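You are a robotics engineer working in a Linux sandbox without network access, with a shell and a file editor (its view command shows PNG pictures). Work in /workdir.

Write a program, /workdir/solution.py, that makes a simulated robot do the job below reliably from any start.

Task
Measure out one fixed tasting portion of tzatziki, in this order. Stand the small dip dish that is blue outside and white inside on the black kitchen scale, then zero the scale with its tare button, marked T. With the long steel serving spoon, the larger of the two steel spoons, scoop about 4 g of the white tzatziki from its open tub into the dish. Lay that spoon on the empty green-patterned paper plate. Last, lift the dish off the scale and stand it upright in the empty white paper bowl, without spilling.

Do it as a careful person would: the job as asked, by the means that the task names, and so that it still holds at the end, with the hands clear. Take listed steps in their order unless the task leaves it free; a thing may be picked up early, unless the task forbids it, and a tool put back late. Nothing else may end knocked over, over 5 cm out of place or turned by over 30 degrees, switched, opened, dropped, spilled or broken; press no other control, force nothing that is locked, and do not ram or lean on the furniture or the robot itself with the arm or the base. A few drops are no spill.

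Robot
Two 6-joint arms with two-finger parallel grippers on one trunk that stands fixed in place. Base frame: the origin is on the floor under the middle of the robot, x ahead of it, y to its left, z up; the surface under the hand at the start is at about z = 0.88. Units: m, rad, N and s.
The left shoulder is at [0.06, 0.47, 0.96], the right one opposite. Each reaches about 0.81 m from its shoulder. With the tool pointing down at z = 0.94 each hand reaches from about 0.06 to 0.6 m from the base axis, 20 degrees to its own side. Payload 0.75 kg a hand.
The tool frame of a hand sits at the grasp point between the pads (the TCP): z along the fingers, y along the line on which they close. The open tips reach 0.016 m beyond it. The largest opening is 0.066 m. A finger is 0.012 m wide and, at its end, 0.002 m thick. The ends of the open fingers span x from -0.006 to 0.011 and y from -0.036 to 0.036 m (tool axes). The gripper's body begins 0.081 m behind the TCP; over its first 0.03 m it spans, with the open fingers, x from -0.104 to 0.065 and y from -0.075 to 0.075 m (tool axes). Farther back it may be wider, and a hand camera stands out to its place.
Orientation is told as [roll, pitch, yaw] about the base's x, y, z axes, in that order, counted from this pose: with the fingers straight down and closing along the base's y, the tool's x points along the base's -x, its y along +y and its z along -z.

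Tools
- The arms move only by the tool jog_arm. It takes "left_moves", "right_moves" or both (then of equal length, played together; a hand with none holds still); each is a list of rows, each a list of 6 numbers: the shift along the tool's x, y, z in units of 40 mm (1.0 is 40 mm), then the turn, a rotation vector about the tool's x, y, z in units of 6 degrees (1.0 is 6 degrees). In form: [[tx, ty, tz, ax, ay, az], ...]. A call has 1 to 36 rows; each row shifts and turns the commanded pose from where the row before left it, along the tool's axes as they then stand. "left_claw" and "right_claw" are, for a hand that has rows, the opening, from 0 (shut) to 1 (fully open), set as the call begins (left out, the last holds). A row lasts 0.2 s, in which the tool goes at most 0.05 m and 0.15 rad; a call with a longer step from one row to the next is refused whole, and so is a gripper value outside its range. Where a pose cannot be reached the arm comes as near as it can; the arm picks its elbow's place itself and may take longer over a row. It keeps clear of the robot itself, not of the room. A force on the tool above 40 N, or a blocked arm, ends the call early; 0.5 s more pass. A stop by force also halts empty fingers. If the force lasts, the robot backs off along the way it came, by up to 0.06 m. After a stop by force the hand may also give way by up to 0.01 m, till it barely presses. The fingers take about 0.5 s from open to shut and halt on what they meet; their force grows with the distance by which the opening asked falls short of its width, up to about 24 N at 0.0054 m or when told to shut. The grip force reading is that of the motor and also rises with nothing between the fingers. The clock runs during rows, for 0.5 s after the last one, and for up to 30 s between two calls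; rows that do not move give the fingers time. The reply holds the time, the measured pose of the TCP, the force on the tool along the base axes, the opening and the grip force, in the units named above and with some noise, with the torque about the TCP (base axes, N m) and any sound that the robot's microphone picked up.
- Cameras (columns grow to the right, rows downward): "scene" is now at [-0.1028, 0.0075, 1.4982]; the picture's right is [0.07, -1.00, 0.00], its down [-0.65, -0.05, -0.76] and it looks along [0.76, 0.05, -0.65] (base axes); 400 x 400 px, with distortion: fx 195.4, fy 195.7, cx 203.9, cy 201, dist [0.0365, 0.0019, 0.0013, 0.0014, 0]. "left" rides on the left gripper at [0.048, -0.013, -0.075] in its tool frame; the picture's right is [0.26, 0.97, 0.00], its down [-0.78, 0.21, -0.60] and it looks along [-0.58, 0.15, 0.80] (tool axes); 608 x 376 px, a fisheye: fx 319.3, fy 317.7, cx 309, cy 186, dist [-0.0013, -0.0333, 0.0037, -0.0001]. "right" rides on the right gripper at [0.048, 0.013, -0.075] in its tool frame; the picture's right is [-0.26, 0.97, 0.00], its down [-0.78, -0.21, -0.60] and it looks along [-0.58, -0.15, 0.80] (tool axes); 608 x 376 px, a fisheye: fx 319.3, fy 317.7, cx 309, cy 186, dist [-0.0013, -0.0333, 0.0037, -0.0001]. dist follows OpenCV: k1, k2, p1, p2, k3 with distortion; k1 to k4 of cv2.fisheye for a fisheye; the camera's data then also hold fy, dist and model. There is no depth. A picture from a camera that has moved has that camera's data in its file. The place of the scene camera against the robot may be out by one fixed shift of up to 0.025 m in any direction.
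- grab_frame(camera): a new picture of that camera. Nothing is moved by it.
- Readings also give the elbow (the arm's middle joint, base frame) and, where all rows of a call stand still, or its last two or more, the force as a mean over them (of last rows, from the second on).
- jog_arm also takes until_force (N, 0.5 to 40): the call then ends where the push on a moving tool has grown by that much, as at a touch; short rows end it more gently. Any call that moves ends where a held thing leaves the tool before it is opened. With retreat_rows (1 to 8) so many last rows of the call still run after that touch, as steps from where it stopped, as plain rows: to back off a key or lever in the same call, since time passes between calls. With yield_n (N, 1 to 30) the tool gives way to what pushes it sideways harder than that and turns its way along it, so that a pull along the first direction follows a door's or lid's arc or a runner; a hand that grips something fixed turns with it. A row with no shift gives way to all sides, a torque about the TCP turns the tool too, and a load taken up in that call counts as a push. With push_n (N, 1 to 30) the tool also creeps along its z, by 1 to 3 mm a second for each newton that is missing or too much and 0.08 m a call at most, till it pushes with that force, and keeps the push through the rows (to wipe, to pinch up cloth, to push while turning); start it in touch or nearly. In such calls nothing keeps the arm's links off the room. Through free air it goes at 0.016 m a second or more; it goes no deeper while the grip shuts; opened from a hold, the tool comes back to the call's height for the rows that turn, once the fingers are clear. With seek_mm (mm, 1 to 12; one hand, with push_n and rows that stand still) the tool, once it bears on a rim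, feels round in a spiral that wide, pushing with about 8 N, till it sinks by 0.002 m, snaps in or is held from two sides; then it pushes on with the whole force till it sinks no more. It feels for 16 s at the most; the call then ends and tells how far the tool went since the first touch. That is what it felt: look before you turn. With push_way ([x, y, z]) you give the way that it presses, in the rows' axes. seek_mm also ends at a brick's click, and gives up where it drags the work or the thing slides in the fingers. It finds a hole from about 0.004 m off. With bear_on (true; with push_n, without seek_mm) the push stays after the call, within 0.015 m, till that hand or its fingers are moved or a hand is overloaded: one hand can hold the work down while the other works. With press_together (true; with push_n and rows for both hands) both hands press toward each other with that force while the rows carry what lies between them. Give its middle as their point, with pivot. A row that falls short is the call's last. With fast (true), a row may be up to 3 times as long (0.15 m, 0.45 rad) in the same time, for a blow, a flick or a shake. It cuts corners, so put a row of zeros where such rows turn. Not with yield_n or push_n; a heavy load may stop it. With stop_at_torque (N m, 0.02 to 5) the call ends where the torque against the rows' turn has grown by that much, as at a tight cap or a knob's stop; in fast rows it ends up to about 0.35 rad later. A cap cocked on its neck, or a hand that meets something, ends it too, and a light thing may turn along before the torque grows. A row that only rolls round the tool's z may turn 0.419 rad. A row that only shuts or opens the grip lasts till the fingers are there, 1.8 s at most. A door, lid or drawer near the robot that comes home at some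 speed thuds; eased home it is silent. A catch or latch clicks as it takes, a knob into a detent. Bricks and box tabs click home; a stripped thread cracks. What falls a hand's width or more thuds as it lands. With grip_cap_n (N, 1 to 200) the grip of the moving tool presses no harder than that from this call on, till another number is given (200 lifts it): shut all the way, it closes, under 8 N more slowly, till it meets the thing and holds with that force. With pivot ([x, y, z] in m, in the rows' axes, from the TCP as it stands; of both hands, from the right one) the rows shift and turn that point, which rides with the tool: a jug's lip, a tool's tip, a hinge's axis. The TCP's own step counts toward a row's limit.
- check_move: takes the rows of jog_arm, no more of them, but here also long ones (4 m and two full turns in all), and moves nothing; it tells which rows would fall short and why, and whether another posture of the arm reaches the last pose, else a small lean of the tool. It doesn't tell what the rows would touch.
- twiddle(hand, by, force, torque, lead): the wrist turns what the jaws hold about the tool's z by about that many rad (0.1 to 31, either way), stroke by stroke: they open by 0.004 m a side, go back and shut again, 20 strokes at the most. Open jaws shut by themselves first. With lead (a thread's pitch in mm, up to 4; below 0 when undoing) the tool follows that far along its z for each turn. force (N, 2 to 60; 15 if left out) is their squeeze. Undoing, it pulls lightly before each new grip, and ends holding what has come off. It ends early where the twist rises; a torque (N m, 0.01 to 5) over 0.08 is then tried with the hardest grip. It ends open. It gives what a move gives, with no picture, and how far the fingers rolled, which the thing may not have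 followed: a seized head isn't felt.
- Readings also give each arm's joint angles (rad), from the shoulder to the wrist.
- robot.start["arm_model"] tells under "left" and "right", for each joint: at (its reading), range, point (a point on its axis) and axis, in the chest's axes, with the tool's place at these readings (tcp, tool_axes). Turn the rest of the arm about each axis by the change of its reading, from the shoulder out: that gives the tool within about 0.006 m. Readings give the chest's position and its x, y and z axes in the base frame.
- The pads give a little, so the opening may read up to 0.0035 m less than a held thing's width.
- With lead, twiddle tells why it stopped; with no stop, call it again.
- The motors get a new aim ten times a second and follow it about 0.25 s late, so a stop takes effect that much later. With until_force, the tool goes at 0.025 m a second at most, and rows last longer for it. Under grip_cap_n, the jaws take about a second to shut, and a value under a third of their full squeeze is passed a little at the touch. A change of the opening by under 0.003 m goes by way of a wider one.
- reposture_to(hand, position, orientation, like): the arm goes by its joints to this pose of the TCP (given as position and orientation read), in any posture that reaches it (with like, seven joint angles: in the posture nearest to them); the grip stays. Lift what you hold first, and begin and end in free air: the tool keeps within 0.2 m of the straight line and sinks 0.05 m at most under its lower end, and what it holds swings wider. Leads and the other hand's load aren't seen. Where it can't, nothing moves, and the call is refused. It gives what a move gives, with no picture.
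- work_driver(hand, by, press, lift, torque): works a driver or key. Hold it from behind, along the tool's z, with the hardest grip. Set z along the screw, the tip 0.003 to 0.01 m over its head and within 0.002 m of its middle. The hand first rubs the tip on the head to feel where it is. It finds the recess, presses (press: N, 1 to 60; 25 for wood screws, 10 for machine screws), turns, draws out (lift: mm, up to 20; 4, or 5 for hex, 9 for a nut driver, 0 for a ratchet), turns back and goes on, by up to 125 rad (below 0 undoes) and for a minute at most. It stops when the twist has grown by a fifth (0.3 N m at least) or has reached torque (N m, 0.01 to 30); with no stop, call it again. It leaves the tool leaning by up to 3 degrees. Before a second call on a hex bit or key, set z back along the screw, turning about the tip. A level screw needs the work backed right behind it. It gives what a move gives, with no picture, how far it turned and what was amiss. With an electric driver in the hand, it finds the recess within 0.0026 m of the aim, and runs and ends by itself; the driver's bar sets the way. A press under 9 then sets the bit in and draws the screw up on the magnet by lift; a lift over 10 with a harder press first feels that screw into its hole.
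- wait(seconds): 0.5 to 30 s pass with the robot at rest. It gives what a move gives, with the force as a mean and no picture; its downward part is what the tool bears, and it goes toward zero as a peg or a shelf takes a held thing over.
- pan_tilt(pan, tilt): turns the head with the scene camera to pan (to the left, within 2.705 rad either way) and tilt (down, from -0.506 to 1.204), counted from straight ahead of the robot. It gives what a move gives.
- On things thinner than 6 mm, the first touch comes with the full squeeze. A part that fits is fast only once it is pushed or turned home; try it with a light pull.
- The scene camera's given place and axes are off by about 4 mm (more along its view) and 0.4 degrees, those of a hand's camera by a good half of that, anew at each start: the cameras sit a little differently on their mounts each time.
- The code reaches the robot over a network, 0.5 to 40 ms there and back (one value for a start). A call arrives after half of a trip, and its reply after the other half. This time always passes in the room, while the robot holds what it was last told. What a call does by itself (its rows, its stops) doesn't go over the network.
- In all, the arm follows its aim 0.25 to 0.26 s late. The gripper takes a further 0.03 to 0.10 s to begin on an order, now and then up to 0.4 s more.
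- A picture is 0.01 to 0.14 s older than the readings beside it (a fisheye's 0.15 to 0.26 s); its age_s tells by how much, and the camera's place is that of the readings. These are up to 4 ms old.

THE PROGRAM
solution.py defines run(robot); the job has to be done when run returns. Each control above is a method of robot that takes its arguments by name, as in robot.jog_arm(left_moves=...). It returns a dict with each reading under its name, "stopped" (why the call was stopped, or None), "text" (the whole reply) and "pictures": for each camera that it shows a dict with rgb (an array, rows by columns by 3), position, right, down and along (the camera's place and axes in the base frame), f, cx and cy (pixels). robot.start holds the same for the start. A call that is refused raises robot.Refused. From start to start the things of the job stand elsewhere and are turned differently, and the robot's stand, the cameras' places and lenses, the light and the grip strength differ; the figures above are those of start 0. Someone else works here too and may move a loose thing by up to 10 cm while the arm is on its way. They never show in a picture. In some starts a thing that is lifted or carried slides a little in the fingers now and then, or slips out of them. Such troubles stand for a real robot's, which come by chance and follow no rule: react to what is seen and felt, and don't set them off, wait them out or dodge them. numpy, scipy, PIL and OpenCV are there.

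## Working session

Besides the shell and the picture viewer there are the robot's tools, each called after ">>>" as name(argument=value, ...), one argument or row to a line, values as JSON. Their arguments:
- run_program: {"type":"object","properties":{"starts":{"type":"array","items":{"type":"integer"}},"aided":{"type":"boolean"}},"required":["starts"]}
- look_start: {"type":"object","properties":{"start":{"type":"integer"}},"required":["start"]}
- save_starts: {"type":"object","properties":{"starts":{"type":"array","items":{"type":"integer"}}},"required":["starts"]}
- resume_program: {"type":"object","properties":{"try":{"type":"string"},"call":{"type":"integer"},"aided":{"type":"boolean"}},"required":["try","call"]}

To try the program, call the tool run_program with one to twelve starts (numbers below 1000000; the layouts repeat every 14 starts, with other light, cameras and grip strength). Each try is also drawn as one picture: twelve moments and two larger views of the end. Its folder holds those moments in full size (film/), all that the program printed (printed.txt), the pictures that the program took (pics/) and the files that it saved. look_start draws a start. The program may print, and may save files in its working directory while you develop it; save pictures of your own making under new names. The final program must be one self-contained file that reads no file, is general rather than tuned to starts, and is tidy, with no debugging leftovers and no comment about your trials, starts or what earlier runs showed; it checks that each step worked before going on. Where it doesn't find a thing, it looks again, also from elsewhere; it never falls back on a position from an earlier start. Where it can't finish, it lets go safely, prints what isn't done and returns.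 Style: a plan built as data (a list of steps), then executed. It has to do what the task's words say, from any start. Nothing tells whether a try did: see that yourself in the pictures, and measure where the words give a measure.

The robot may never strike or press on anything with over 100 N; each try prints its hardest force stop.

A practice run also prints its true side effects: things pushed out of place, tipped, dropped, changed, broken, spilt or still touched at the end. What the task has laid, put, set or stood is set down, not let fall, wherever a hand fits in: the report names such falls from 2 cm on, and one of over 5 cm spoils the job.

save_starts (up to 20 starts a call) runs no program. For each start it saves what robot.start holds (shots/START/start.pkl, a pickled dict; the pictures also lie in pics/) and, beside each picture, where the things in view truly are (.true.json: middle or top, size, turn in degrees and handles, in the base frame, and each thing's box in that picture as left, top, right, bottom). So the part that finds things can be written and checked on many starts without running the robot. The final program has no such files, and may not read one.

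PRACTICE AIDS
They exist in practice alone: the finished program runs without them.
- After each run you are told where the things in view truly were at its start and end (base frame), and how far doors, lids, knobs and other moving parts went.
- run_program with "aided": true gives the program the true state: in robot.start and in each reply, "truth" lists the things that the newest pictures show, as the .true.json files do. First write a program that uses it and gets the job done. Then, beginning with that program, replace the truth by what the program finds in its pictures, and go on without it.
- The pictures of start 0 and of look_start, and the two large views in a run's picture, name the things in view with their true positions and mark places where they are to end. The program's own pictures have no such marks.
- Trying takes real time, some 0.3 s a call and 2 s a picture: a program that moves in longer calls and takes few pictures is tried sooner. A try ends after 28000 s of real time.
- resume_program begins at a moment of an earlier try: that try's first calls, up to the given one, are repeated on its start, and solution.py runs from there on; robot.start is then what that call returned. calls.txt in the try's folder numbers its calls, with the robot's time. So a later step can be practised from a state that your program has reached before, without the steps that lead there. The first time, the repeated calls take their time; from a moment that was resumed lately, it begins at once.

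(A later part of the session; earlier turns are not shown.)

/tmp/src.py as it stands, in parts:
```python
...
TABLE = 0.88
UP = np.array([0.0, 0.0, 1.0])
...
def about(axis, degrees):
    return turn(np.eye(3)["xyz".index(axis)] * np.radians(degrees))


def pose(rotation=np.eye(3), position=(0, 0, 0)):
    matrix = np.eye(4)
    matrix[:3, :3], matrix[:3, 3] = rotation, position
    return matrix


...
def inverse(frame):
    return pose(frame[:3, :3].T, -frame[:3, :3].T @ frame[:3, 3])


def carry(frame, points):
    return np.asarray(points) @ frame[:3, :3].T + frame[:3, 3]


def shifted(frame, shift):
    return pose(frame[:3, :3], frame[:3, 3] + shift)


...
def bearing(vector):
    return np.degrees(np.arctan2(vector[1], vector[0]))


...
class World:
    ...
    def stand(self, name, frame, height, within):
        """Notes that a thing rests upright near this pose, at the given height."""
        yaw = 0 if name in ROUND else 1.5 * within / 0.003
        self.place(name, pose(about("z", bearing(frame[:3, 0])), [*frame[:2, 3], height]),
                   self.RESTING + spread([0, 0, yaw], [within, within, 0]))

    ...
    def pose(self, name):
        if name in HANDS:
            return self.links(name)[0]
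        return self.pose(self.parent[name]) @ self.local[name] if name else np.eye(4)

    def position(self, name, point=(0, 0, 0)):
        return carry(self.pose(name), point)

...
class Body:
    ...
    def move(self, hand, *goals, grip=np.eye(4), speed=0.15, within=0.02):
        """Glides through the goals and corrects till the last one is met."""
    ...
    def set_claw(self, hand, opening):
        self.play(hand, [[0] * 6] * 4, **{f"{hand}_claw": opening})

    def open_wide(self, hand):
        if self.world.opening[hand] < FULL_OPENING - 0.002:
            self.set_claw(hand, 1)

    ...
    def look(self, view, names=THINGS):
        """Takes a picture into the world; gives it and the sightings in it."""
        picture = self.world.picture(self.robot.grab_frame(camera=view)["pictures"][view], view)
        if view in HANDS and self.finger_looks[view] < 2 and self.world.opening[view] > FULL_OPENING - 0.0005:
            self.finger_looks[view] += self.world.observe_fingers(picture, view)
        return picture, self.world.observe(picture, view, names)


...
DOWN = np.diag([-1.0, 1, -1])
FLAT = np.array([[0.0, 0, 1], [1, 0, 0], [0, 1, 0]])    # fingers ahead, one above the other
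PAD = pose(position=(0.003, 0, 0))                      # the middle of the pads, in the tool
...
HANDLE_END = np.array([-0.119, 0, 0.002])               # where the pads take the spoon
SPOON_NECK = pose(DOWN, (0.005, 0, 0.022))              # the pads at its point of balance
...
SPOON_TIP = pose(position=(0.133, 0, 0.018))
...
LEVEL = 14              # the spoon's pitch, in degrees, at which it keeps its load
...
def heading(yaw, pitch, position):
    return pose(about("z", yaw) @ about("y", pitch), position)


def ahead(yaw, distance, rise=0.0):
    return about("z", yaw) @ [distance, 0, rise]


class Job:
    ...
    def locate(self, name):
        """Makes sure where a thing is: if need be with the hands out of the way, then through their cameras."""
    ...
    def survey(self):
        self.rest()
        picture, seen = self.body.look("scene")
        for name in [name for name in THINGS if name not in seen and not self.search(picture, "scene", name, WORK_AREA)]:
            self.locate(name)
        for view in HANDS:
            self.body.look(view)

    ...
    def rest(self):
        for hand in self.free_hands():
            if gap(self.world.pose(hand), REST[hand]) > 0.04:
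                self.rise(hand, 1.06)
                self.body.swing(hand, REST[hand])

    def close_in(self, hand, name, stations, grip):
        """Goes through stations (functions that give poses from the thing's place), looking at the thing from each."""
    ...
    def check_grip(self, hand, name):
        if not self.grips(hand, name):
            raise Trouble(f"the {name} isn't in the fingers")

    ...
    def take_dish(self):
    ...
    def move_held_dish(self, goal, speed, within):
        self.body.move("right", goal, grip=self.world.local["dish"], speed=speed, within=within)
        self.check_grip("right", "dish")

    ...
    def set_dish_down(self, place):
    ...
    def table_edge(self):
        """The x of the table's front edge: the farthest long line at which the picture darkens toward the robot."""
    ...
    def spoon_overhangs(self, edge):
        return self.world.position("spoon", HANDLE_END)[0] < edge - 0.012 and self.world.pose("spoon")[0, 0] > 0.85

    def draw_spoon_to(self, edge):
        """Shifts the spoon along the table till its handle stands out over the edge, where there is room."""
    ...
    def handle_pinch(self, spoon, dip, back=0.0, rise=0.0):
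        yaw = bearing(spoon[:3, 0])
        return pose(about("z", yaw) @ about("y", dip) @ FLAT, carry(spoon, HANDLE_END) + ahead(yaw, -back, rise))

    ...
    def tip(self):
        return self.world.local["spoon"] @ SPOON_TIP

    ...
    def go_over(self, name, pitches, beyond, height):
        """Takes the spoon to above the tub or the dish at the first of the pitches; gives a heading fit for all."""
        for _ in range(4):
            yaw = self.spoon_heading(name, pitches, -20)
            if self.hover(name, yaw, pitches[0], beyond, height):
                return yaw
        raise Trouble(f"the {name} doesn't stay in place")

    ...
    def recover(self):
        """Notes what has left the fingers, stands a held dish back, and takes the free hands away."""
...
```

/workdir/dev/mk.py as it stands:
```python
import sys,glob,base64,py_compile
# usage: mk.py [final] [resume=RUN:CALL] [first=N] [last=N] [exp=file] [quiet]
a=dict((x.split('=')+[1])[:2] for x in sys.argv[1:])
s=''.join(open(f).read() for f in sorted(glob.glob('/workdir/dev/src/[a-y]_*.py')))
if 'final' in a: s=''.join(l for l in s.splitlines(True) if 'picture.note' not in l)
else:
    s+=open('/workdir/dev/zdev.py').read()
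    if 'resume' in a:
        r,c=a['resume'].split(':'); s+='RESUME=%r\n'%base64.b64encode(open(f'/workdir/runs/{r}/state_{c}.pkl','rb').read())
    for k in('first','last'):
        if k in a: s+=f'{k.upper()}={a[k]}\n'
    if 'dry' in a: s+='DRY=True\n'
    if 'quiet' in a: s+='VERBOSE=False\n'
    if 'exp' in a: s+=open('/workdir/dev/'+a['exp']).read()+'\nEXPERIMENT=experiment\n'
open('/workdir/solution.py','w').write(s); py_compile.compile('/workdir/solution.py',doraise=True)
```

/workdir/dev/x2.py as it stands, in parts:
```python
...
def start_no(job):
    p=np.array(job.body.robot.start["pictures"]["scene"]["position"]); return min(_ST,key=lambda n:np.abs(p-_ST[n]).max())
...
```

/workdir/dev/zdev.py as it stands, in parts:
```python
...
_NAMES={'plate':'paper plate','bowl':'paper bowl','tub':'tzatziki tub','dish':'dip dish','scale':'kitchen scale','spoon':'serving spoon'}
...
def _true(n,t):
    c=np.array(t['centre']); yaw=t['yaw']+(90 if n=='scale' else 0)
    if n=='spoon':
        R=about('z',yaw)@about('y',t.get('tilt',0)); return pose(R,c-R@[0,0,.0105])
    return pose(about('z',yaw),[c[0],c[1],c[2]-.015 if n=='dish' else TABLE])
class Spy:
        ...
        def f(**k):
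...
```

```bash
cd /workdir/dev && cat > x2_body.py <<'E'
def experiment(job):
    global VERBOSE,PAD,HANDLE_END
    VERBOSE=False; w,b=job.world,job.body; n=start_no(job)
    job.survey(); off=w.position('scale')-_true('scale',b._ts)[:3,3]
    def T(name):
        t=[t for t in b.robot.last.get('truth') or [] if _NAMES[name]==t['name']]
        return t[0] if t else None
    def again(f):
        for k in range(3):
            try: return f()
            except Trouble as e: print('F',n,'TROUBLE',e); job.recover()
    def dish():
        job.locate('dish'); job.take_dish(); p=job.lifted_from['dish']; job.move_held_dish(shifted(p,.05*UP),.05,.004); b.look('right'); print('F',n,'dish',end=' '); c0=None
        for i in range(22):
            b.move('right',*[shifted(p,d) for d in([0,0,.085],[0,0,.085],[0,0,.085],[0,0,.05])],grip=w.local['dish'],speed=.11,within=.05)
            t=T('dish'); c=carry(inverse(w.pose('right')),t['centre'])*1000; c0=c if c0 is None else c0
            print('%.0f,%.0f/%d'%(*(c-c0)[[0,2]],t.get('tilt',0)),end=' ')
        print(); job.set_dish_down(p); job.rest()
    def edge():
        neck=lambda r: shifted(w.pose('spoon')@SPOON_NECK,r*UP)
        job.locate('spoon'); b.open_wide('left'); job.close_in("left", "spoon", [lambda: neck(0.13), lambda: neck(0.06)], PAD)
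        b.set_claw("left", 0.45); b.move("left", neck(0.02), grip=PAD, speed=0.06, within=0.003); b.move("left", neck(-.004), grip=PAD, speed=0.03, within=0.003)
        b.set_claw("left", 0); job.check_grip("left", "spoon"); g=neck(0); S0=w.pose('spoon'); loc=inverse(w.pose('left'))@S0
        def at(p): return shifted(S0@SPOON_TIP,.05*UP)@pose(about('y',p))
        b.move('left',neck(.05),grip=PAD,speed=.04); b.robot.grab_frame(camera='left'); print('F',n,'edge w%.1f'%(w.opening['left']*1000),end=' ')
        for i in range(22):
            b.move('left',at(22),at(22),at(22),at(10),grip=loc@SPOON_TIP,speed=.11,within=.05)
            s=inverse(loc)@inverse(w.pose('left'))@shifted(_true('spoon',T('spoon')),off)
            print('%.0f,%.0f/%.0f'%(s[0,3]*1000,s[2,3]*1000,-np.degrees(np.arcsin(s[2,0]))),end=' ')
        print(); b.move('left',neck(.03),neck(0),grip=PAD,speed=.04,within=.004); b.set_claw('left',.45); w.stand('spoon',S0,TABLE,.006); b.move('left',neck(.13),grip=PAD); job.rest()
    again(dish); again(edge); again(job.take_spoon); job.locate('tub')
    yaw=job.go_over("tub",(LEVEL,52),.025,.1); tip=job.tip(); tub=w.position('tub')
    def at(p,h=.1,s=0): return heading(yaw,p,[*(tub+ahead(yaw,.01)+ahead(yaw+90,s))[:2],TABLE+h])
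    def go(*g,speed=.06): b.move('left',*g,grip=tip,speed=speed,within=.05)
    for sp,k in((.04,14),(.11,22)):
        go(at(23)); print('F',n,'flat',sp,end=' ')
        for i in range(k):
            go(at(30),at(30),at(30),at(23),speed=sp); s=pose(FLAT)@inverse(w.pose('left'))@shifted(_true('spoon',T('spoon')),off); print('%.0f'%(carry(s,HANDLE_END)[1]*1000),end=' ')
        print()
E
cat sn.py x2_body.py > x2.py; python3 mk.py exp=x2.py quiet
```

```text
(no output)
```

>>> run_program(
  starts=[12,14,1,2,5,13],
  aided=true,
)

```text
start 12: the program ran to its end; ended at 274 s after 153 calls; force stops 0; side effects: serving spoon is still touched; picture: runs/053_start12/film.png
truly, at the start (base frame, m): dip dish middle [0.276, -0.058, 0.895], turned -100.0 degrees; kitchen scale pan top [0.498, -0.1, 0.898], turned -90.0 degrees; kitchen scale tare button middle [0.394, -0.155, 0.899], slid to -0.0 (shut 0.0, open 0.002); serving spoon middle [0.315, 0.183, 0.89], turned 0.0 degrees; tzatziki tub middle [0.525, 0.141, 0.914], turned -98.0 degrees; paper plate middle [0.381, 0.395, 0.891], turned -5.0 degrees; paper bowl middle [0.31, -0.24, 0.901], turned -90.0 degrees; kitchen scale middle [0.48, -0.1, 0.889], turned -90.0 degrees; tzatziki tub lid middle [0.7, 0.15, 0.885], turned -90.0 degrees
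truly, at the end (base frame, m): dip dish middle [0.279, -0.058, 0.895], turned -99.0 degrees; kitchen scale pan top [0.498, -0.1, 0.898], turned -90.0 degrees; kitchen scale tare button middle [0.394, -0.155, 0.899], slid to -0.0 (shut 0.0, open 0.002); serving spoon middle [0.416, 0.163, 1.025], turned -15.0 degrees; tzatziki tub middle [0.525, 0.141, 0.914], turned -98.0 degrees; paper plate middle [0.381, 0.395, 0.891], turned -5.0 degrees; paper bowl middle [0.31, -0.24, 0.901], turned -90.0 degrees; kitchen scale middle [0.48, -0.1, 0.889], turned -90.0 degrees; tzatziki tub lid middle [0.7, 0.15, 0.885], turned -90.0 degrees
truly, parts that move: kitchen scale tare button slides from 0 (shut) to 2 (open) mm: -0 at the start, -0 to -0 on the way, -0 at the end
...................................................................................................................................................................................................................................................................................................................................................................................................................................................................................................................................................................................................................................................................................................................................................................................................................................................................................................................................................................................................................................................................................................................................................................................................................................................................................................................................................................................................................................................................................................................................................................................................................................................................................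................................................................................................................................................................................................................................................................................................................................................................................................................................................................................................................................................................................................................................................................................................................................................................................................................................................................................................................

start 14: the program ran to its end; ended at 261 s after 144 calls; force stops 0; side effects: none; picture: runs/053_start14/film.png
truly, at the start (base frame, m): dip dish middle [0.316, -0.06, 0.895], turned 111.0 degrees; kitchen scale pan top [0.548, -0.15, 0.898], turned -90.0 degrees; kitchen scale tare button middle [0.444, -0.205, 0.899], slid to -0.0 (shut 0.0, open 0.002); serving spoon middle [0.365, 0.133, 0.89], turned 0.0 degrees; tzatziki tub middle [0.544, 0.027, 0.914], turned -4.0 degrees; paper plate middle [0.368, 0.309, 0.891], turned 1.0 degrees; paper bowl middle [0.36, -0.29, 0.901], turned -90.0 degrees; kitchen scale middle [0.53, -0.15, 0.889], turned -90.0 degrees
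truly, at the end (base frame, m): dip dish middle [0.318, -0.059, 0.895], turned 111.0 degrees; kitchen scale pan top [0.548, -0.15, 0.898], turned -90.0 degrees; serving spoon middle [0.56, 0.099, 0.954], turned -105.0 degrees; tzatziki tub middle [0.545, 0.026, 0.914], turned -4.0 degrees; paper plate middle [0.368, 0.309, 0.891], turned 1.0 degrees; paper bowl middle [0.36, -0.29, 0.901], turned -90.0 degrees; kitchen scale middle [0.53, -0.15, 0.889], turned -90.0 degrees
truly, parts that move: kitchen scale tare button slides from 0 (shut) to 2 (open) mm: -0 at the start, -0 to -0 on the way, -0 at the end
...................................................................................................................................................................................................................................................................................................................................................................................................................................................................................................................................................................................................................................................................................................................................................................................................................................................................................................................................................................................................................................................................................................................................................................................................................................................................................................................................................................................................................................................................................................................................................................................................................................................................................................................................................................................................................................................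................................................................................................................................................................................................................................................................................................................................................................................................................................................................................................................................................................................................................................................................................................................................................

start 1: the program ran to its end; ended at 292 s after 162 calls; force stops 0; side effects: serving spoon is still touched; picture: runs/053_start1/film.png
truly, at the start (base frame, m): dip dish middle [0.302, -0.028, 0.895], turned 179.0 degrees; kitchen scale pan top [0.498, -0.15, 0.898], turned -90.0 degrees; kitchen scale tare button middle [0.394, -0.205, 0.899], slid to -0.0 (shut 0.0, open 0.002); serving spoon middle [0.315, 0.133, 0.89], turned 0.0 degrees; tzatziki tub middle [0.496, 0.02, 0.914], turned 97.0 degrees; paper plate middle [0.371, 0.425, 0.891], turned -17.0 degrees; paper bowl middle [0.31, -0.29, 0.901], turned -90.0 degrees; kitchen scale middle [0.48, -0.15, 0.889], turned -90.0 degrees
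truly, at the end (base frame, m): dip dish middle [0.324, 0.051, 0.895], turned -173.0 degrees; kitchen scale pan top [0.498, -0.15, 0.898], turned -90.0 degrees; kitchen scale tare button middle [0.394, -0.205, 0.899], slid to -0.0 (shut 0.0, open 0.002); serving spoon middle [0.393, 0.062, 1.026], turned -22.0 degrees; tzatziki tub middle [0.496, 0.02, 0.914], turned 97.0 degrees; paper plate middle [0.371, 0.425, 0.891], turned -17.0 degrees; paper bowl middle [0.31, -0.29, 0.901], turned -90.0 degrees; kitchen scale middle [0.48, -0.15, 0.889], turned -90.0 degrees
truly, parts that move: kitchen scale tare button slides from 0 (shut) to 2 (open) mm: -0 at the start, -0 to -0 on the way, -0 at the end
....................................................................................................................................................................................................................................................................................................................................................................................................................................................................................................................................................................................................................................................................................................................................................................................................................................................................................................................................................................................................................................................................................................................................................................................................................................................................................................................................................................................................................................................................................................................................................................................................................................................................................................................................................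...............................................................................................................................................................................................................................................................................................................................................................................................................................................................................................................................................................................................................................................................................................................................................................................................................................................

start 2: the program ran to its end; ended at 317 s after 177 calls; force stops 0; side effects: none; picture: runs/053_start2/film.png
truly, at the start (base frame, m): dip dish middle [0.287, -0.058, 0.895], turned 33.0 degrees; kitchen scale pan top [0.498, -0.2, 0.898], turned -90.0 degrees; kitchen scale tare button middle [0.394, -0.255, 0.899], slid to -0.0 (shut 0.0, open 0.002); serving spoon middle [0.315, 0.083, 0.89], turned 0.0 degrees; tzatziki tub middle [0.536, 0.029, 0.914], turned 83.0 degrees; paper plate middle [0.383, 0.314, 0.891], turned -82.0 degrees; paper bowl middle [0.31, -0.34, 0.901], turned -90.0 degrees; kitchen scale middle [0.48, -0.2, 0.889], turned -90.0 degrees
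truly, at the end (base frame, m): dip dish middle [0.29, -0.057, 0.895], turned 38.0 degrees; kitchen scale pan top [0.498, -0.2, 0.898], turned -90.0 degrees; kitchen scale tare button middle [0.394, -0.255, 0.899], slid to -0.0 (shut 0.0, open 0.002); serving spoon middle [0.528, 0.116, 0.938], turned -99.0 degrees; tzatziki tub middle [0.536, 0.029, 0.914], turned 83.0 degrees; paper plate middle [0.383, 0.314, 0.891], turned -82.0 degrees; paper bowl middle [0.31, -0.34, 0.901], turned -90.0 degrees; kitchen scale middle [0.48, -0.2, 0.889], turned -90.0 degrees; tzatziki tub lid middle [0.7, 0.05, 0.885], turned -90.0 degrees
truly, parts that move: kitchen scale tare button slides from 0 (shut) to 2 (open) mm: -0 at the start, -0 to -0 on the way, -0 at the end
.....................................................................................................................................................................................................................................................................................................................................................................................................................................................................................................................................................................................................................................................................................................................................................................................................................................................................................................................................................................................................................................................................................................................................................................................................................................................................................................................................................................................................................................................................................................................................................................................................................................................................................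..............................................................................................................................................................................................................................................................................................................................................................................................................................................................................................................................................................................................................................................................................................................................................................................................................................................................................................................

start 5: the program ran to its end; ended at 280 s after 150 calls; force stops 0; side effects: serving spoon is still touched; picture: runs/053_start5/film.png
truly, at the start (base frame, m): dip dish middle [0.288, -0.125, 0.895], turned 168.0 degrees; kitchen scale pan top [0.498, -0.15, 0.898], turned -90.0 degrees; kitchen scale tare button middle [0.394, -0.205, 0.899], slid to -0.0 (shut 0.0, open 0.002); serving spoon middle [0.315, 0.133, 0.89], turned 0.0 degrees; tzatziki tub middle [0.552, 0.069, 0.914], turned -179.0 degrees; paper plate middle [0.366, 0.341, 0.891], turned -87.0 degrees; paper bowl middle [0.31, -0.29, 0.901], turned -90.0 degrees; kitchen scale middle [0.48, -0.15, 0.889], turned -90.0 degrees
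truly, at the end (base frame, m): dip dish middle [0.292, -0.121, 0.895], turned 168.0 degrees; kitchen scale pan top [0.498, -0.15, 0.898], turned -90.0 degrees; kitchen scale tare button middle [0.394, -0.205, 0.899], slid to -0.0 (shut 0.0, open 0.002); serving spoon middle [0.441, 0.105, 1.025], turned -27.0 degrees; tzatziki tub middle [0.552, 0.069, 0.914], turned -179.0 degrees; paper plate middle [0.366, 0.341, 0.891], turned -87.0 degrees; paper bowl middle [0.31, -0.29, 0.901], turned -90.0 degrees; kitchen scale middle [0.48, -0.15, 0.889], turned -90.0 degrees; tzatziki tub lid middle [0.7, 0.1, 0.885], turned -90.0 degrees
truly, parts that move: kitchen scale tare button slides from 0 (shut) to 2 (open) mm: -0 at the start, -0 to -0 on the way, -0 at the end
................................................................................................................................................................................................................................................................................................................................................................................................................................................................................................................................................................................................................................................................................................................................................................................................................................................................................................................................................................................................................................................................................................................................................................................................................................................................................................................................................................................................................................................................................................................................................................................................................................................................................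...................................................................................................................................................................................................................................................................................................................................................................................................................................................................................................................................................................................................................................................................................................................................................................................................................................................................................................................

start 13: the program ran to its end; ended at 277 s after 151 calls; force stops 0; side effects: none; picture: runs/053_start13/film.png
truly, at the start (base frame, m): dip dish middle [0.311, -0.085, 0.895], turned -84.0 degrees; kitchen scale pan top [0.498, -0.15, 0.898], turned -90.0 degrees; kitchen scale tare button middle [0.394, -0.205, 0.899], slid to -0.0 (shut 0.0, open 0.002); serving spoon middle [0.315, 0.133, 0.89], turned 0.0 degrees; tzatziki tub middle [0.522, 0.028, 0.914], turned 81.0 degrees; paper plate middle [0.415, 0.321, 0.891], turned -90.0 degrees; paper bowl middle [0.31, -0.29, 0.901], turned -90.0 degrees; kitchen scale middle [0.48, -0.15, 0.889], turned -90.0 degrees
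truly, at the end (base frame, m): dip dish middle [0.31, -0.084, 0.895], turned -85.0 degrees; kitchen scale pan top [0.498, -0.15, 0.898], turned -90.0 degrees; kitchen scale tare button middle [0.394, -0.205, 0.899], slid to -0.0 (shut 0.0, open 0.002); serving spoon middle [0.469, 0.083, 0.955], turned -53.0 degrees; tzatziki tub middle [0.522, 0.028, 0.914], turned 81.0 degrees; paper plate middle [0.415, 0.321, 0.891], turned -90.0 degrees; paper bowl middle [0.31, -0.29, 0.901], turned -90.0 degrees; kitchen scale middle [0.48, -0.15, 0.889], turned -90.0 degrees; tzatziki tub lid middle [0.7, 0.1, 0.885], turned -90.0 degrees
truly, parts that move: kitchen scale tare button slides from 0 (shut) to 2 (open) mm: -0 at the start, -0 to -0 on the way, -0 at the end
...................................................................................................................................................................................................................................................................................................................................................................................................................................................................................................................................................................................................................................................................................................................................................................................................................................................................................................................................................................................................................................................................................................................................................................................................................................................................................................................................................................................................................................................................................................................................................................................................................................................................................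................................................................................................................................................................................................................................................................................................................................................................................................................................................................................................................................................................................................................................................................................................................................................................................................................................................................................................................
```

```bash
cd /workdir/dev && grep -hE "^F |Error|^<run" ../runs/053_start*/printed.txt | cut -c1-230
```

```text
F 1 dish 0,0/0 0,-1/1 -1,-1/1 -1,-1/0 -0,-2/0 -0,1/1 -1,1/1 -0,1/1 -0,1/1 -1,0/1 -1,0/2 -1,0/1 -1,1/1 -0,0/1 -0,1/2 -0,1/3 -1,1/4 0,1/4 -0,0/4 -0,1/4 -0,1/4 -1,0/4 
F 1 edge w6.5 8,3/0 7,2/0 7,2/0 7,1/-0 7,1/-0 7,2/0 7,2/-0 6,1/0 7,2/1 7,2/1 6,1/1 7,1/1 7,1/1 7,1/1 7,2/1 7,2/1 7,1/1 6,2/2 7,2/2 6,1/2 7,2/2 7,2/2 
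F 1 flat 0.04 7 7 8 8 8 8 7 13 13 13 13 17 18 17 
F 1 flat 0.11 16 17 17 17 17 18 18 18 18 19 17 19 19 19 18 17 19 19 18 18 19 19 
F 12 dish 0,0/0 1,0/1 -1,-0/0 0,-0/1 0,0/1 -0,0/1 -0,1/1 0,0/1 0,1/1 0,0/1 1,0/1 0,1/1 -0,-0/1 1,1/1 0,1/1 0,1/1 0,1/1 0,0/1 -0,1/1 1,0/1 -0,1/1 0,0/1 
F 12 edge w6.8 -1,1/-1 -6,4/36 -5,3/30 -5,3/29 -4,2/29 -5,2/28 -4,2/29 -4,2/29 -4,2/29 -4,1/29 -5,2/29 -4,2/29 -5,3/28 -4,2/29 -4,2/29 -4,2/29 -5,2/29 -4,2/29 -4,2/29 -4,1/29 -3,2/29 -5,1/29 
F 12 flat 0.04 6 12 12 13 13 14 13 13 15 14 15 14 14 14 
F 12 flat 0.11 15 14 19 19 17 19 18 18 20 18 20 19 19 19 19 19 19 21 20 20 20 21 
F 13 dish 0,0/0 -0,-1/1 -1,1/1 -1,0/0 -1,0/1 -1,0/1 -0,1/1 -1,0/1 -0,1/1 -1,-0/1 -1,1/1 -0,0/1 -0,-0/1 0,1/1 -0,1/1 0,1/1 -1,-0/1 -1,0/1 0,0/1 -0,1/1 -1,1/1 -0,0/1 
F 13 edge w7.0 6,1/1 6,0/0 5,1/-0 6,1/-0 6,1/1 6,1/0 6,1/1 5,1/1 6,1/1 6,0/1 5,1/1 5,1/2 6,1/1 6,1/1 6,1/2 5,1/2 5,1/2 5,1/2 5,1/2 4,1/2 5,1/3 5,1/3 
F 13 flat 0.04 9 9 9 9 9 9 10 14 14 14 15 14 15 14 
F 13 flat 0.11 14 15 16 16 15 16 15 17 14 15 15 16 17 15 18 23   STOPPED 151 stopped in row 7 (left hand): the held thing left the tool; the commanded pose is now the measured one
<run_path>.Trouble: the left arm didn't finish its move (stopped in row 7 (left hand): the held thing left the tool; the commanded pose is now the measured one)
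F 14 dish 0,0/1 0,1/1 1,-0/0 1,1/1 0,1/1 0,-0/1 1,1/0 -0,0/1 0,0/0 1,1/1 0,0/0 1,0/1 0,0/1 -0,0/1 1,0/1 0,0/1 1,0/0 1,1/1 0,1/1 0,0/1 1,1/0 1,1/1 
F 14 edge w7.3 3,1/16 2,1/16 2,1/16 2,2/16 2,2/16 2,1/16 2,1/16 3,1/16 3,1/16 3,1/16 3,1/15 3,1/16 3,1/16 2,1/16 2,1/16 2,1/15 3,1/16 3,1/16 2,1/16 3,1/16 3,1/16 3,1/16 
F 14 flat 0.04 7 7 7 8 7 7 7 7 7 7 8 7 12 14 
F 14 flat 0.11 13 13 14 14 14 13 14 14 15 21   STOPPED 144 stopped in row 5 (left hand): the held thing left the tool; the commanded pose is now the measured one
<run_path>.Trouble: the left arm didn't finish its move (stopped in row 5 (left hand): the held thing left the tool; the commanded pose is now the measured one)
F 2 dish 0,0/0 -0,1/0 -0,0/0 0,0/1 0,1/0 0,1/0 -0,-0/0 0,0/0 -0,1/1 -1,1/0 0,2/0 0,1/1 -1,2/2 -0,1/2 -0,2/2 -0,1/2 -0,1/2 -1,2/2 -0,2/2 -0,2/2 -0,2/2 -1,1/2 
F 2 edge w6.8 -1,1/0 -1,-0/-0 -1,-0/0 -1,0/1 -1,1/0 -1,0/1 -1,0/1 -1,0/1 -1,-0/1 -1,-1/1 -1,1/2 -1,-0/1 -1,-0/1 -1,-0/2 -2,-1/2 -2,-0/2 -1,-0/3 -1,0/2 -2,-0/2 -2,-1/3 -1,-1/2 -2,0/3 
F 2 flat 0.04 4 5 6 5 4 5 5 5 6 5 6 7 12 12 
F 2 flat 0.11 12 11 12 13 12 12 14 14 14 14 13 15   STOPPED 177 stopped in row 7 (left hand): the held thing left the tool; the commanded pose is now the measured one
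<run_path>.Trouble: the left arm didn't finish its move (stopped in row 7 (left hand): the held thing left the tool; the commanded pose is now the measured one)
F 5 dish 0,0/1 -0,-1/0 -0,0/0 -1,-0/0 -2,2/2 -1,2/2 -2,2/2 -2,2/2 -2,2/2 -2,2/2 -2,2/2 -2,2/2 -1,2/2 -2,2/2 -2,2/6 -2,1/6 -1,2/6 -1,1/6 -2,1/6 -2,2/6 -1,2/6 -2,1/6 
F 5 edge w6.6 6,2/0 6,1/0 5,2/1 6,1/0 5,2/0 6,1/1 6,1/1 6,2/1 6,1/1 6,2/1 5,1/1 5,1/1 6,2/2 6,1/2 5,1/2 5,1/2 6,2/2 6,1/2 5,1/2 5,1/2 5,2/2 5,2/2 
F 5 flat 0.04 12 12 13 12 14 12 12 13 15 14 13 13 12 13 
F 5 flat 0.11 15 13 15 15 16 16 15 15 15 16 21 20 21 20 20 19 20 21 20 22 22 22 
```

```bash
cd /workdir/dev && cat > x2_body.py <<'E'
VAR={3:0,6:0,7:0,11:0,16:0,12:-40,14:-40,1:-40,2:25,5:25,13:25}
def experiment(job):
    global VERBOSE
    VERBOSE=False; w,b=job.world,job.body; n=start_no(job); psi=VAR[n]
    job.survey(); off=w.position('scale')-_true('scale',b._ts)[:3,3]
    T=lambda: [t for t in b.robot.last.get('truth') or [] if 'serving spoon'==t['name']][0]
    G=pose(position=(.003,0,-.005 if psi else 0)); H=np.array([-.122 if psi else -.119,0,.002])
    pinch=lambda *how: job.handle_pinch(w.pose('spoon'),*how)
    def slant(*how): return shifted(pinch(*how),ahead(0,H[0]+.119))@pose(about('y',psi))
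    for k in range(3):
        job.locate('spoon')
        if not job.spoon_overhangs(job.table_edge()): job.draw_spoon_to(job.table_edge())
        b.open_wide('left')
        job.close_in("left", "spoon", [lambda: pose(about("y", -10) @ DOWN, w.position("spoon", (-0.05, 0, 0.17))),lambda: pinch(40, 0.02, 0.14), lambda: pinch(22, 0.045, 0.065)], PAD)
        if job.spoon_overhangs(job.table_edge()): break
        job.rest()
    b.set_claw("left", 0.7); b.move("left", pinch(22, 0.042, 0.017), grip=PAD, speed=0.06, within=0.003); b.look('left')
    if psi: b.move("left", slant(22, 0.042, 0.017), grip=G, speed=0.06, within=0.003); b.look('left')
    b.move("left", slant(22), grip=G, speed=0.04, within=0.002); b.set_claw('left',0); job.check_grip('left','spoon')
    b.move("left", slant(8,0,.05), slant(12,-.03,.15), grip=G, speed=0.04)
    loc=G@pose(about('y',-psi)@FLAT.T@about('y',4.5))@pose(position=-H); tip=loc@SPOON_TIP; p0=(w.pose('left')@tip)[:3,3]
    r=b.robot.grab_frame(camera='left'); b.robot.grab_frame(camera='scene')
    def at(p): return heading(0,p,p0)
    print('F',n,psi,'w%.1f f%.0f'%(w.opening['left']*1000,b.robot.last['left_finger_force']),end=' '); last=None
    for i in range(44):
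        b.move('left',at(30),at(30),at(30),at(23),grip=tip,speed=.11,within=.05); s=inverse(loc)@inverse(w.pose('left'))@shifted(_true('spoon',T()),off)
        v=np.r_[(carry(s,H)-H)[:2]*1000,bearing(s[:3,0]),-np.degrees(np.arcsin(s[2,0]))]
        if last is None or np.abs(v-last).max()>3 or i==43: print('| %d: %.0f,%.0f y%.0f p%.0f'%(i,*v),end=' '); last=v
    print(); b.robot.grab_frame(camera='left')
E
cat sn.py x2_body.py > x2.py; python3 mk.py exp=x2.py quiet
```

```text
(no output)
```

>>> run_program(
  starts=[3,6,7,11,16,12,14,1,2,5,13],
  aided=true,
)

```text
start 3: the program ran to its end; ended at 166 s after 104 calls; force stops 0; side effects: serving spoon is still touched; picture: runs/054_start3/film.png
truly, at the start (base frame, m): dip dish middle [0.268, 0.035, 0.895], turned -114.0 degrees; kitchen scale pan top [0.498, -0.1, 0.898], turned -90.0 degrees; kitchen scale tare button middle [0.394, -0.155, 0.899], slid to -0.0 (shut 0.0, open 0.002); serving spoon middle [0.315, 0.183, 0.89], turned 0.0 degrees; tzatziki tub middle [0.51, 0.067, 0.914], turned -167.0 degrees; paper plate middle [0.396, 0.373, 0.891], turned -178.0 degrees; paper bowl middle [0.31, -0.24, 0.901], turned -90.0 degrees; kitchen scale middle [0.48, -0.1, 0.889], turned -90.0 degrees; tzatziki tub lid middle [0.7, 0.15, 0.885], turned -90.0 degrees
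truly, at the end (base frame, m): dip dish middle [0.268, 0.035, 0.895], turned -114.0 degrees; kitchen scale pan top [0.498, -0.1, 0.898], turned -90.0 degrees; kitchen scale tare button middle [0.394, -0.155, 0.899], slid to -0.0 (shut 0.0, open 0.002); serving spoon middle [0.334, 0.153, 1.011], turned 1.0 degrees; tzatziki tub middle [0.51, 0.067, 0.914], turned -167.0 degrees; paper plate middle [0.396, 0.373, 0.891], turned -178.0 degrees; paper bowl middle [0.31, -0.24, 0.901], turned -90.0 degrees; kitchen scale middle [0.48, -0.1, 0.889], turned -90.0 degrees
truly, parts that move: kitchen scale tare button slides from 0 (shut) to 2 (open) mm: -0 at the start, -0 to -0 on the way, -0 at the end
.....................................................................................................................................................................................................................................................................................................................................................................................................................................................................................................................................................................................................................................................................................................................................................................................................................................................................................................................................................................................................................................................................................................................................................................................................................................................................................................................................................................................................................................................................................................................................................................................................................................................................................................................................................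..............................................................................................................................................................................................................................................................................................................................................................................................................................................................................................................................................................................................................................................................................................................................................................................................................................................

start 6: the program ran to its end; ended at 118 s after 69 calls; force stops 0; side effects: serving spoon is still touched; picture: runs/054_start6/film.png
truly, at the start (base frame, m): dip dish middle [0.284, -0.179, 0.895], turned 81.0 degrees; kitchen scale pan top [0.498, -0.2, 0.898], turned -90.0 degrees; kitchen scale tare button middle [0.394, -0.255, 0.899], slid to -0.0 (shut 0.0, open 0.002); serving spoon middle [0.315, 0.083, 0.89], turned 0.0 degrees; tzatziki tub middle [0.559, -0.001, 0.914], turned 76.0 degrees; paper plate middle [0.352, 0.306, 0.891], turned -4.0 degrees; paper bowl middle [0.31, -0.34, 0.901], turned -90.0 degrees; kitchen scale middle [0.48, -0.2, 0.889], turned -90.0 degrees
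truly, at the end (base frame, m): dip dish middle [0.284, -0.179, 0.895], turned 81.0 degrees; kitchen scale pan top [0.498, -0.2, 0.898], turned -90.0 degrees; serving spoon middle [0.345, 0.088, 1.011], turned 1.0 degrees; tzatziki tub middle [0.559, -0.001, 0.914], turned 76.0 degrees; paper plate middle [0.352, 0.306, 0.891], turned -4.0 degrees; paper bowl middle [0.31, -0.34, 0.901], turned -90.0 degrees; kitchen scale middle [0.48, -0.2, 0.889], turned -90.0 degrees
truly, parts that move: kitchen scale tare button slides from 0 (shut) to 2 (open) mm: -0 at the start, -0 to -0 on the way, -0 at the end
......................................................................................................................................................................................................................................................................................................................................................................................................................................................................................................................................................................................................................................................................................................................................................................................................................................................................................................................................................................................................................................................................................................................................................................................................................................................................................................................................................................................................................................................................................................................................................................................................................................................................................................................................................................................................................................................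.............................................................................................................................................................................................................................................................................................................................................................................................................................................................................................................................................................................................................................................................................................................................................

start 7: the program ran to its end; ended at 117 s after 68 calls; force stops 0; side effects: serving spoon is still touched; picture: runs/054_start7/film.png
truly, at the start (base frame, m): dip dish middle [0.28, -0.113, 0.895], turned -45.0 degrees; kitchen scale pan top [0.498, -0.2, 0.898], turned -90.0 degrees; kitchen scale tare button middle [0.394, -0.255, 0.899], slid to -0.0 (shut 0.0, open 0.002); serving spoon middle [0.315, 0.083, 0.89], turned 0.0 degrees; tzatziki tub middle [0.525, 0.02, 0.914], turned 0.0 degrees; paper plate middle [0.352, 0.29, 0.891], turned 162.0 degrees; paper bowl middle [0.31, -0.34, 0.901], turned -90.0 degrees; kitchen scale middle [0.48, -0.2, 0.889], turned -90.0 degrees
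truly, at the end (base frame, m): dip dish middle [0.28, -0.113, 0.895], turned -45.0 degrees; kitchen scale pan top [0.498, -0.2, 0.898], turned -90.0 degrees; serving spoon middle [0.343, 0.085, 1.007], turned -1.0 degrees; tzatziki tub middle [0.525, 0.02, 0.914], turned 0.0 degrees; paper plate middle [0.352, 0.29, 0.891], turned 162.0 degrees; paper bowl middle [0.31, -0.34, 0.901], turned -90.0 degrees; kitchen scale middle [0.48, -0.2, 0.889], turned -90.0 degrees
truly, parts that move: kitchen scale tare button slides from 0 (shut) to 2 (open) mm: -0 at the start, -0 to -0 on the way, -0 at the end
........................................................................................................................................................................................................................................................................................................................................................................................................................................................................................................................................................................................................................................................................................................................................................................................................................................................................................................................................................................................................................................................................................................................................................................................................................................................................................................................................................................................................................................................................................................................................................................................................................................................................................................................................................................................................................................................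...........................................................................................................................................................................................................................................................................................................................................................................................................................................................................................................................................................................................................................................................................................................................................

start 11: the program ran to its end; ended at 30 s after 24 calls; force stops 0; side effects: none; picture: runs/054_start11/film.png
truly, at the start (base frame, m): dip dish middle [0.283, -0.212, 0.895], turned 88.0 degrees; kitchen scale pan top [0.498, -0.25, 0.898], turned -90.0 degrees; kitchen scale tare button middle [0.394, -0.305, 0.899], slid to -0.0 (shut 0.0, open 0.002); serving spoon middle [0.315, 0.033, 0.89], turned 0.0 degrees; tzatziki tub middle [0.559, -0.077, 0.914], turned 178.0 degrees; paper plate middle [0.37, 0.277, 0.891], turned 17.0 degrees; paper bowl middle [0.31, -0.39, 0.901], turned -90.0 degrees; kitchen scale middle [0.48, -0.25, 0.889], turned -90.0 degrees; tzatziki tub lid middle [0.7, 0.0, 0.885], turned -90.0 degrees
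truly, at the end (base frame, m): dip dish middle [0.283, -0.212, 0.895], turned 88.0 degrees; kitchen scale pan top [0.498, -0.25, 0.898], turned -90.0 degrees; serving spoon middle [0.315, 0.033, 0.89], turned 0.0 degrees; tzatziki tub middle [0.559, -0.077, 0.914], turned 178.0 degrees; paper plate middle [0.37, 0.277, 0.891], turned 17.0 degrees; paper bowl middle [0.31, -0.39, 0.901], turned -90.0 degrees; kitchen scale middle [0.48, -0.25, 0.889], turned -90.0 degrees
truly, parts that move: kitchen scale tare button slides from 0 (shut) to 2 (open) mm: -0 at the start, -0 to -0 on the way, -0 at the end
.....................................................................................................................................................................................................................................................................................................................................................................................................................................................................................................................................................................................................................................................................................................................................................................................................................................................................................................................................................................................................................................................................................................................................................................................................................................................................................................................................................................................................................................................................................................................................................................................................................................................................................................................................................................................................................................................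..............................................................................................................................................................................................................................................................................................................................................................................................................................................................................................................................................................................................................................................................................................................................................

start 16: the program ran to its end; ended at 119 s after 68 calls; force stops 0; side effects: serving spoon is still touched; picture: runs/054_start16/film.png
truly, at the start (base frame, m): dip dish middle [0.287, -0.058, 0.895], turned 33.0 degrees; kitchen scale pan top [0.498, -0.2, 0.898], turned -90.0 degrees; kitchen scale tare button middle [0.394, -0.255, 0.899], slid to -0.0 (shut 0.0, open 0.002); serving spoon middle [0.315, 0.083, 0.89], turned 0.0 degrees; tzatziki tub middle [0.536, 0.029, 0.914], turned 83.0 degrees; paper plate middle [0.383, 0.314, 0.891], turned -82.0 degrees; paper bowl middle [0.31, -0.34, 0.901], turned -90.0 degrees; kitchen scale middle [0.48, -0.2, 0.889], turned -90.0 degrees
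truly, at the end (base frame, m): dip dish middle [0.287, -0.058, 0.895], turned 33.0 degrees; kitchen scale pan top [0.498, -0.2, 0.898], turned -90.0 degrees; serving spoon middle [0.343, 0.08, 1.008], turned -2.0 degrees; tzatziki tub middle [0.536, 0.029, 0.914], turned 83.0 degrees; paper plate middle [0.383, 0.314, 0.891], turned -82.0 degrees; paper bowl middle [0.31, -0.34, 0.901], turned -90.0 degrees; kitchen scale middle [0.48, -0.2, 0.889], turned -90.0 degrees
truly, parts that move: kitchen scale tare button slides from 0 (shut) to 2 (open) mm: -0 at the start, -0 to -0 on the way, -0 at the end
......................................................................................................................................................................................................................................................................................................................................................................................................................................................................................................................................................................................................................................................................................................................................................................................................................................................................................................................................................................................................................................................................................................................................................................................................................................................................................................................................................................................................................................................................................................................................................................................................................................................................................................................................................................................................................................................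.............................................................................................................................................................................................................................................................................................................................................................................................................................................................................................................................................................................................................................................................................................................................................

start 12: the program ran to its end; ended at 55 s after 39 calls; force stops 0; side effects: serving spoon was dropped, not set down; picture: runs/054_start12/film.png
truly, at the start (base frame, m): dip dish middle [0.276, -0.058, 0.895], turned -100.0 degrees; kitchen scale pan top [0.498, -0.1, 0.898], turned -90.0 degrees; kitchen scale tare button middle [0.394, -0.155, 0.899], slid to -0.0 (shut 0.0, open 0.002); serving spoon middle [0.315, 0.183, 0.89], turned 0.0 degrees; tzatziki tub middle [0.525, 0.141, 0.914], turned -98.0 degrees; paper plate middle [0.381, 0.395, 0.891], turned -5.0 degrees; paper bowl middle [0.31, -0.24, 0.901], turned -90.0 degrees; kitchen scale middle [0.48, -0.1, 0.889], turned -90.0 degrees; tzatziki tub lid middle [0.7, 0.15, 0.885], turned -90.0 degrees
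truly, at the end (base frame, m): dip dish middle [0.276, -0.058, 0.895], turned -100.0 degrees; kitchen scale pan top [0.498, -0.1, 0.898], turned -90.0 degrees; kitchen scale tare button middle [0.394, -0.155, 0.899], slid to -0.0 (shut 0.0, open 0.002); serving spoon middle [0.379, 0.295, 0.897], turned -78.0 degrees; tzatziki tub middle [0.525, 0.141, 0.914], turned -98.0 degrees; paper plate middle [0.38, 0.395, 0.892], turned -3.0 degrees; paper bowl middle [0.31, -0.24, 0.901], turned -90.0 degrees; kitchen scale middle [0.48, -0.1, 0.889], turned -90.0 degrees
truly, parts that move: kitchen scale tare button slides from 0 (shut) to 2 (open) mm: -0 at the start, -0 to -0 on the way, -0 at the end
.....................................................................................................................................................................................................................................................................................................................................................................................................................................................................................................................................................................................................................................................................................................................................................................................................................................................................................................................................................................................................................................................................................................................................................................................................................................................................................................................................................................................................................................................................................................................................................................................................................................................................................................................................................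..............................................................................................................................................................................................................................................................................................................................................................................................................................................................................................................................................................................................................................................................................................................................................................................................................................................

start 14: the program ran to its end; ended at 31 s after 26 calls; force stops 0; side effects: none; picture: runs/054_start14/film.png
truly, at the start (base frame, m): dip dish middle [0.316, -0.06, 0.895], turned 111.0 degrees; kitchen scale pan top [0.548, -0.15, 0.898], turned -90.0 degrees; kitchen scale tare button middle [0.444, -0.205, 0.899], slid to -0.0 (shut 0.0, open 0.002); serving spoon middle [0.365, 0.133, 0.89], turned 0.0 degrees; tzatziki tub middle [0.544, 0.027, 0.914], turned -4.0 degrees; paper plate middle [0.368, 0.309, 0.891], turned 1.0 degrees; paper bowl middle [0.36, -0.29, 0.901], turned -90.0 degrees; kitchen scale middle [0.53, -0.15, 0.889], turned -90.0 degrees
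truly, at the end (base frame, m): dip dish middle [0.316, -0.06, 0.895], turned 111.0 degrees; kitchen scale pan top [0.548, -0.15, 0.898], turned -90.0 degrees; serving spoon middle [0.365, 0.133, 0.89], turned 0.0 degrees; tzatziki tub middle [0.544, 0.027, 0.914], turned -4.0 degrees; paper plate middle [0.368, 0.309, 0.891], turned 1.0 degrees; paper bowl middle [0.36, -0.29, 0.901], turned -90.0 degrees; kitchen scale middle [0.53, -0.15, 0.889], turned -90.0 degrees
truly, parts that move: kitchen scale tare button slides from 0 (shut) to 2 (open) mm: -0 at the start, -0 to -0 on the way, -0 at the end
.......................................................................................................................................................................................................................................................................................................................................................................................................................................................................................................................................................................................................................................................................................................................................................................................................................................................................................................................................................................................................................................................................................................................................................................................................................................................................................................................................................................................................................................................................................................................................................................................................................................................................................................................................................................................................................................................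............................................................................................................................................................................................................................................................................................................................................................................................................................................................................................................................................................................................................................................................................................................................................

start 1: the program ran to its end; ended at 30 s after 25 calls; force stops 0; side effects: none; picture: runs/054_start1/film.png
truly, at the start (base frame, m): dip dish middle [0.302, -0.028, 0.895], turned 179.0 degrees; kitchen scale pan top [0.498, -0.15, 0.898], turned -90.0 degrees; kitchen scale tare button middle [0.394, -0.205, 0.899], slid to -0.0 (shut 0.0, open 0.002); serving spoon middle [0.315, 0.133, 0.89], turned 0.0 degrees; tzatziki tub middle [0.496, 0.02, 0.914], turned 97.0 degrees; paper plate middle [0.371, 0.425, 0.891], turned -17.0 degrees; paper bowl middle [0.31, -0.29, 0.901], turned -90.0 degrees; kitchen scale middle [0.48, -0.15, 0.889], turned -90.0 degrees
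truly, at the end (base frame, m): dip dish middle [0.302, -0.028, 0.895], turned 179.0 degrees; kitchen scale pan top [0.498, -0.15, 0.898], turned -90.0 degrees; serving spoon middle [0.384, 0.124, 0.891], turned -1.0 degrees; tzatziki tub middle [0.496, 0.02, 0.914], turned 97.0 degrees; paper plate middle [0.371, 0.425, 0.891], turned -17.0 degrees; paper bowl middle [0.31, -0.29, 0.901], turned -90.0 degrees; kitchen scale middle [0.48, -0.15, 0.889], turned -90.0 degrees
truly, parts that move: kitchen scale tare button slides from 0 (shut) to 2 (open) mm: -0 at the start, -0 to -0 on the way, -0 at the end
...................................................................................................................................................................................................................................................................................................................................................................................................................................................................................................................................................................................................................................................................................................................................................................................................................................................................................................................................................................................................................................................................................................................................................................................................................................................................................................................................................................................................................................................................................................................................................................................................................................................................................................................................................................................................................................................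................................................................................................................................................................................................................................................................................................................................................................................................................................................................................................................................................................................................................................................................................................................................................

start 2: the program ran to its end; ended at 119 s after 70 calls; force stops 0; side effects: serving spoon is still touched; picture: runs/054_start2/film.png
truly, at the start (base frame, m): dip dish middle [0.287, -0.058, 0.895], turned 33.0 degrees; kitchen scale pan top [0.498, -0.2, 0.898], turned -90.0 degrees; kitchen scale tare button middle [0.394, -0.255, 0.899], slid to -0.0 (shut 0.0, open 0.002); serving spoon middle [0.315, 0.083, 0.89], turned 0.0 degrees; tzatziki tub middle [0.536, 0.029, 0.914], turned 83.0 degrees; paper plate middle [0.383, 0.314, 0.891], turned -82.0 degrees; paper bowl middle [0.31, -0.34, 0.901], turned -90.0 degrees; kitchen scale middle [0.48, -0.2, 0.889], turned -90.0 degrees
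truly, at the end (base frame, m): dip dish middle [0.287, -0.058, 0.895], turned 33.0 degrees; kitchen scale pan top [0.498, -0.2, 0.898], turned -90.0 degrees; serving spoon middle [0.345, 0.077, 1.005], turned 1.0 degrees; tzatziki tub middle [0.536, 0.029, 0.914], turned 83.0 degrees; paper plate middle [0.383, 0.314, 0.891], turned -82.0 degrees; paper bowl middle [0.31, -0.34, 0.901], turned -90.0 degrees; kitchen scale middle [0.48, -0.2, 0.889], turned -90.0 degrees
truly, parts that move: kitchen scale tare button slides from 0 (shut) to 2 (open) mm: -0 at the start, -0 to -0 on the way, -0 at the end
......................................................................................................................................................................................................................................................................................................................................................................................................................................................................................................................................................................................................................................................................................................................................................................................................................................................................................................................................................................................................................................................................................................................................................................................................................................................................................................................................................................................................................................................................................................................................................................................................................................................................................................................................................................................................................................................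.............................................................................................................................................................................................................................................................................................................................................................................................................................................................................................................................................................................................................................................................................................................................................

start 5: the program ran to its end; ended at 29 s after 24 calls; force stops 0; side effects: none; picture: runs/054_start5/film.png
truly, at the start (base frame, m): dip dish middle [0.288, -0.125, 0.895], turned 168.0 degrees; kitchen scale pan top [0.498, -0.15, 0.898], turned -90.0 degrees; kitchen scale tare button middle [0.394, -0.205, 0.899], slid to -0.0 (shut 0.0, open 0.002); serving spoon middle [0.315, 0.133, 0.89], turned 0.0 degrees; tzatziki tub middle [0.552, 0.069, 0.914], turned -179.0 degrees; paper plate middle [0.366, 0.341, 0.891], turned -87.0 degrees; paper bowl middle [0.31, -0.29, 0.901], turned -90.0 degrees; kitchen scale middle [0.48, -0.15, 0.889], turned -90.0 degrees
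truly, at the end (base frame, m): dip dish middle [0.288, -0.125, 0.895], turned 168.0 degrees; kitchen scale pan top [0.498, -0.15, 0.898], turned -90.0 degrees; serving spoon middle [0.315, 0.133, 0.89], turned 0.0 degrees; tzatziki tub middle [0.552, 0.069, 0.914], turned -179.0 degrees; paper plate middle [0.366, 0.341, 0.891], turned -87.0 degrees; paper bowl middle [0.31, -0.29, 0.901], turned -90.0 degrees; kitchen scale middle [0.48, -0.15, 0.889], turned -90.0 degrees
truly, parts that move: kitchen scale tare button slides from 0 (shut) to 2 (open) mm: -0 at the start, -0 to -0 on the way, -0 at the end
..................................................................................................................................................................................................................................................................................................................................................................................................................................................................................................................................................................................................................................................................................................................................................................................................................................................................................................................................................................................................................................................................................................................................................................................................................................................................................................................................................................................................................................................................................................................................................................................................................................................................................................................................................................................................................................................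.................................................................................................................................................................................................................................................................................................................................................................................................................................................................................................................................................................................................................................................................................................................................................

start 13: the program ran to its end; ended at 32 s after 25 calls; force stops 0; side effects: none; picture: runs/054_start13/film.png
truly, at the start (base frame, m): dip dish middle [0.311, -0.085, 0.895], turned -84.0 degrees; kitchen scale pan top [0.498, -0.15, 0.898], turned -90.0 degrees; kitchen scale tare button middle [0.394, -0.205, 0.899], slid to -0.0 (shut 0.0, open 0.002); serving spoon middle [0.315, 0.133, 0.89], turned 0.0 degrees; tzatziki tub middle [0.522, 0.028, 0.914], turned 81.0 degrees; paper plate middle [0.415, 0.321, 0.891], turned -90.0 degrees; paper bowl middle [0.31, -0.29, 0.901], turned -90.0 degrees; kitchen scale middle [0.48, -0.15, 0.889], turned -90.0 degrees
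truly, at the end (base frame, m): dip dish middle [0.311, -0.085, 0.895], turned -84.0 degrees; kitchen scale pan top [0.498, -0.15, 0.898], turned -90.0 degrees; kitchen scale tare button middle [0.394, -0.205, 0.899], slid to -0.0 (shut 0.0, open 0.002); serving spoon middle [0.315, 0.133, 0.89], turned 0.0 degrees; tzatziki tub middle [0.522, 0.028, 0.914], turned 81.0 degrees; paper plate middle [0.415, 0.321, 0.891], turned -90.0 degrees; paper bowl middle [0.31, -0.29, 0.901], turned -90.0 degrees; kitchen scale middle [0.48, -0.15, 0.889], turned -90.0 degrees
truly, parts that move: kitchen scale tare button slides from 0 (shut) to 2 (open) mm: -0 at the start, -0 to -0 on the way, -0 at the end
......................................................................................................................................................................................................................................................................................................................................................................................................................................................................................................................................................................................................................................................................................................................................................................................................................................................................................................................................................................................................................................................................................................................................................................................................................................................................................................................................................................................................................................................................................................................................................................................................................................................................................................................................................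.............................................................................................................................................................................................................................................................................................................................................................................................................................................................................................................................................................................................................................................................................................................................................................................................................................................
```

```bash
cd /workdir/dev && grep -hE "^F |Error|^<run" ../runs/054_start*/printed.txt | cut -c1-230
```

```text
<run_path>.Trouble: the left arm fell short
<run_path>.Trouble: the left arm fell short
F 12 -40 w1.4 f33 | 0: 6,2 y1 p-3 | 6: 6,4 y3 p1   STOPPED 39 stopped in row 4 (left hand): the held thing left the tool; the commanded pose is now the measured one
<run_path>.Trouble: the left arm didn't finish its move (stopped in row 4 (left hand): the held thing left the tool; the commanded pose is now the measured one)
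<run_path>.Trouble: the left arm fell short
<run_path>.Trouble: the left arm fell short
F 16 0 w1.9 f25 | 0: 4,-0 y-1 p0 | 43: 4,1 y-2 p1 
F 2 25 w1.7 f33 | 0: -1,3 y-2 p-1 | 18: -1,-2 y0 p1 | 23: -0,-7 y1 p0 | 43: -1,-9 y1 p0 
F 3 0 w1.8 f33 | 0: -9,-5 y-1 p-0 | 43: -9,-3 y1 p-0 
<run_path>.Trouble: the left arm fell short
F 6 0 w2.0 f22 | 0: 0,9 y-1 p1 | 43: 0,11 y1 p1 
F 7 0 w2.0 f29 | 0: -1,0 y-1 p0 | 43: -1,1 y-1 p-0 
```

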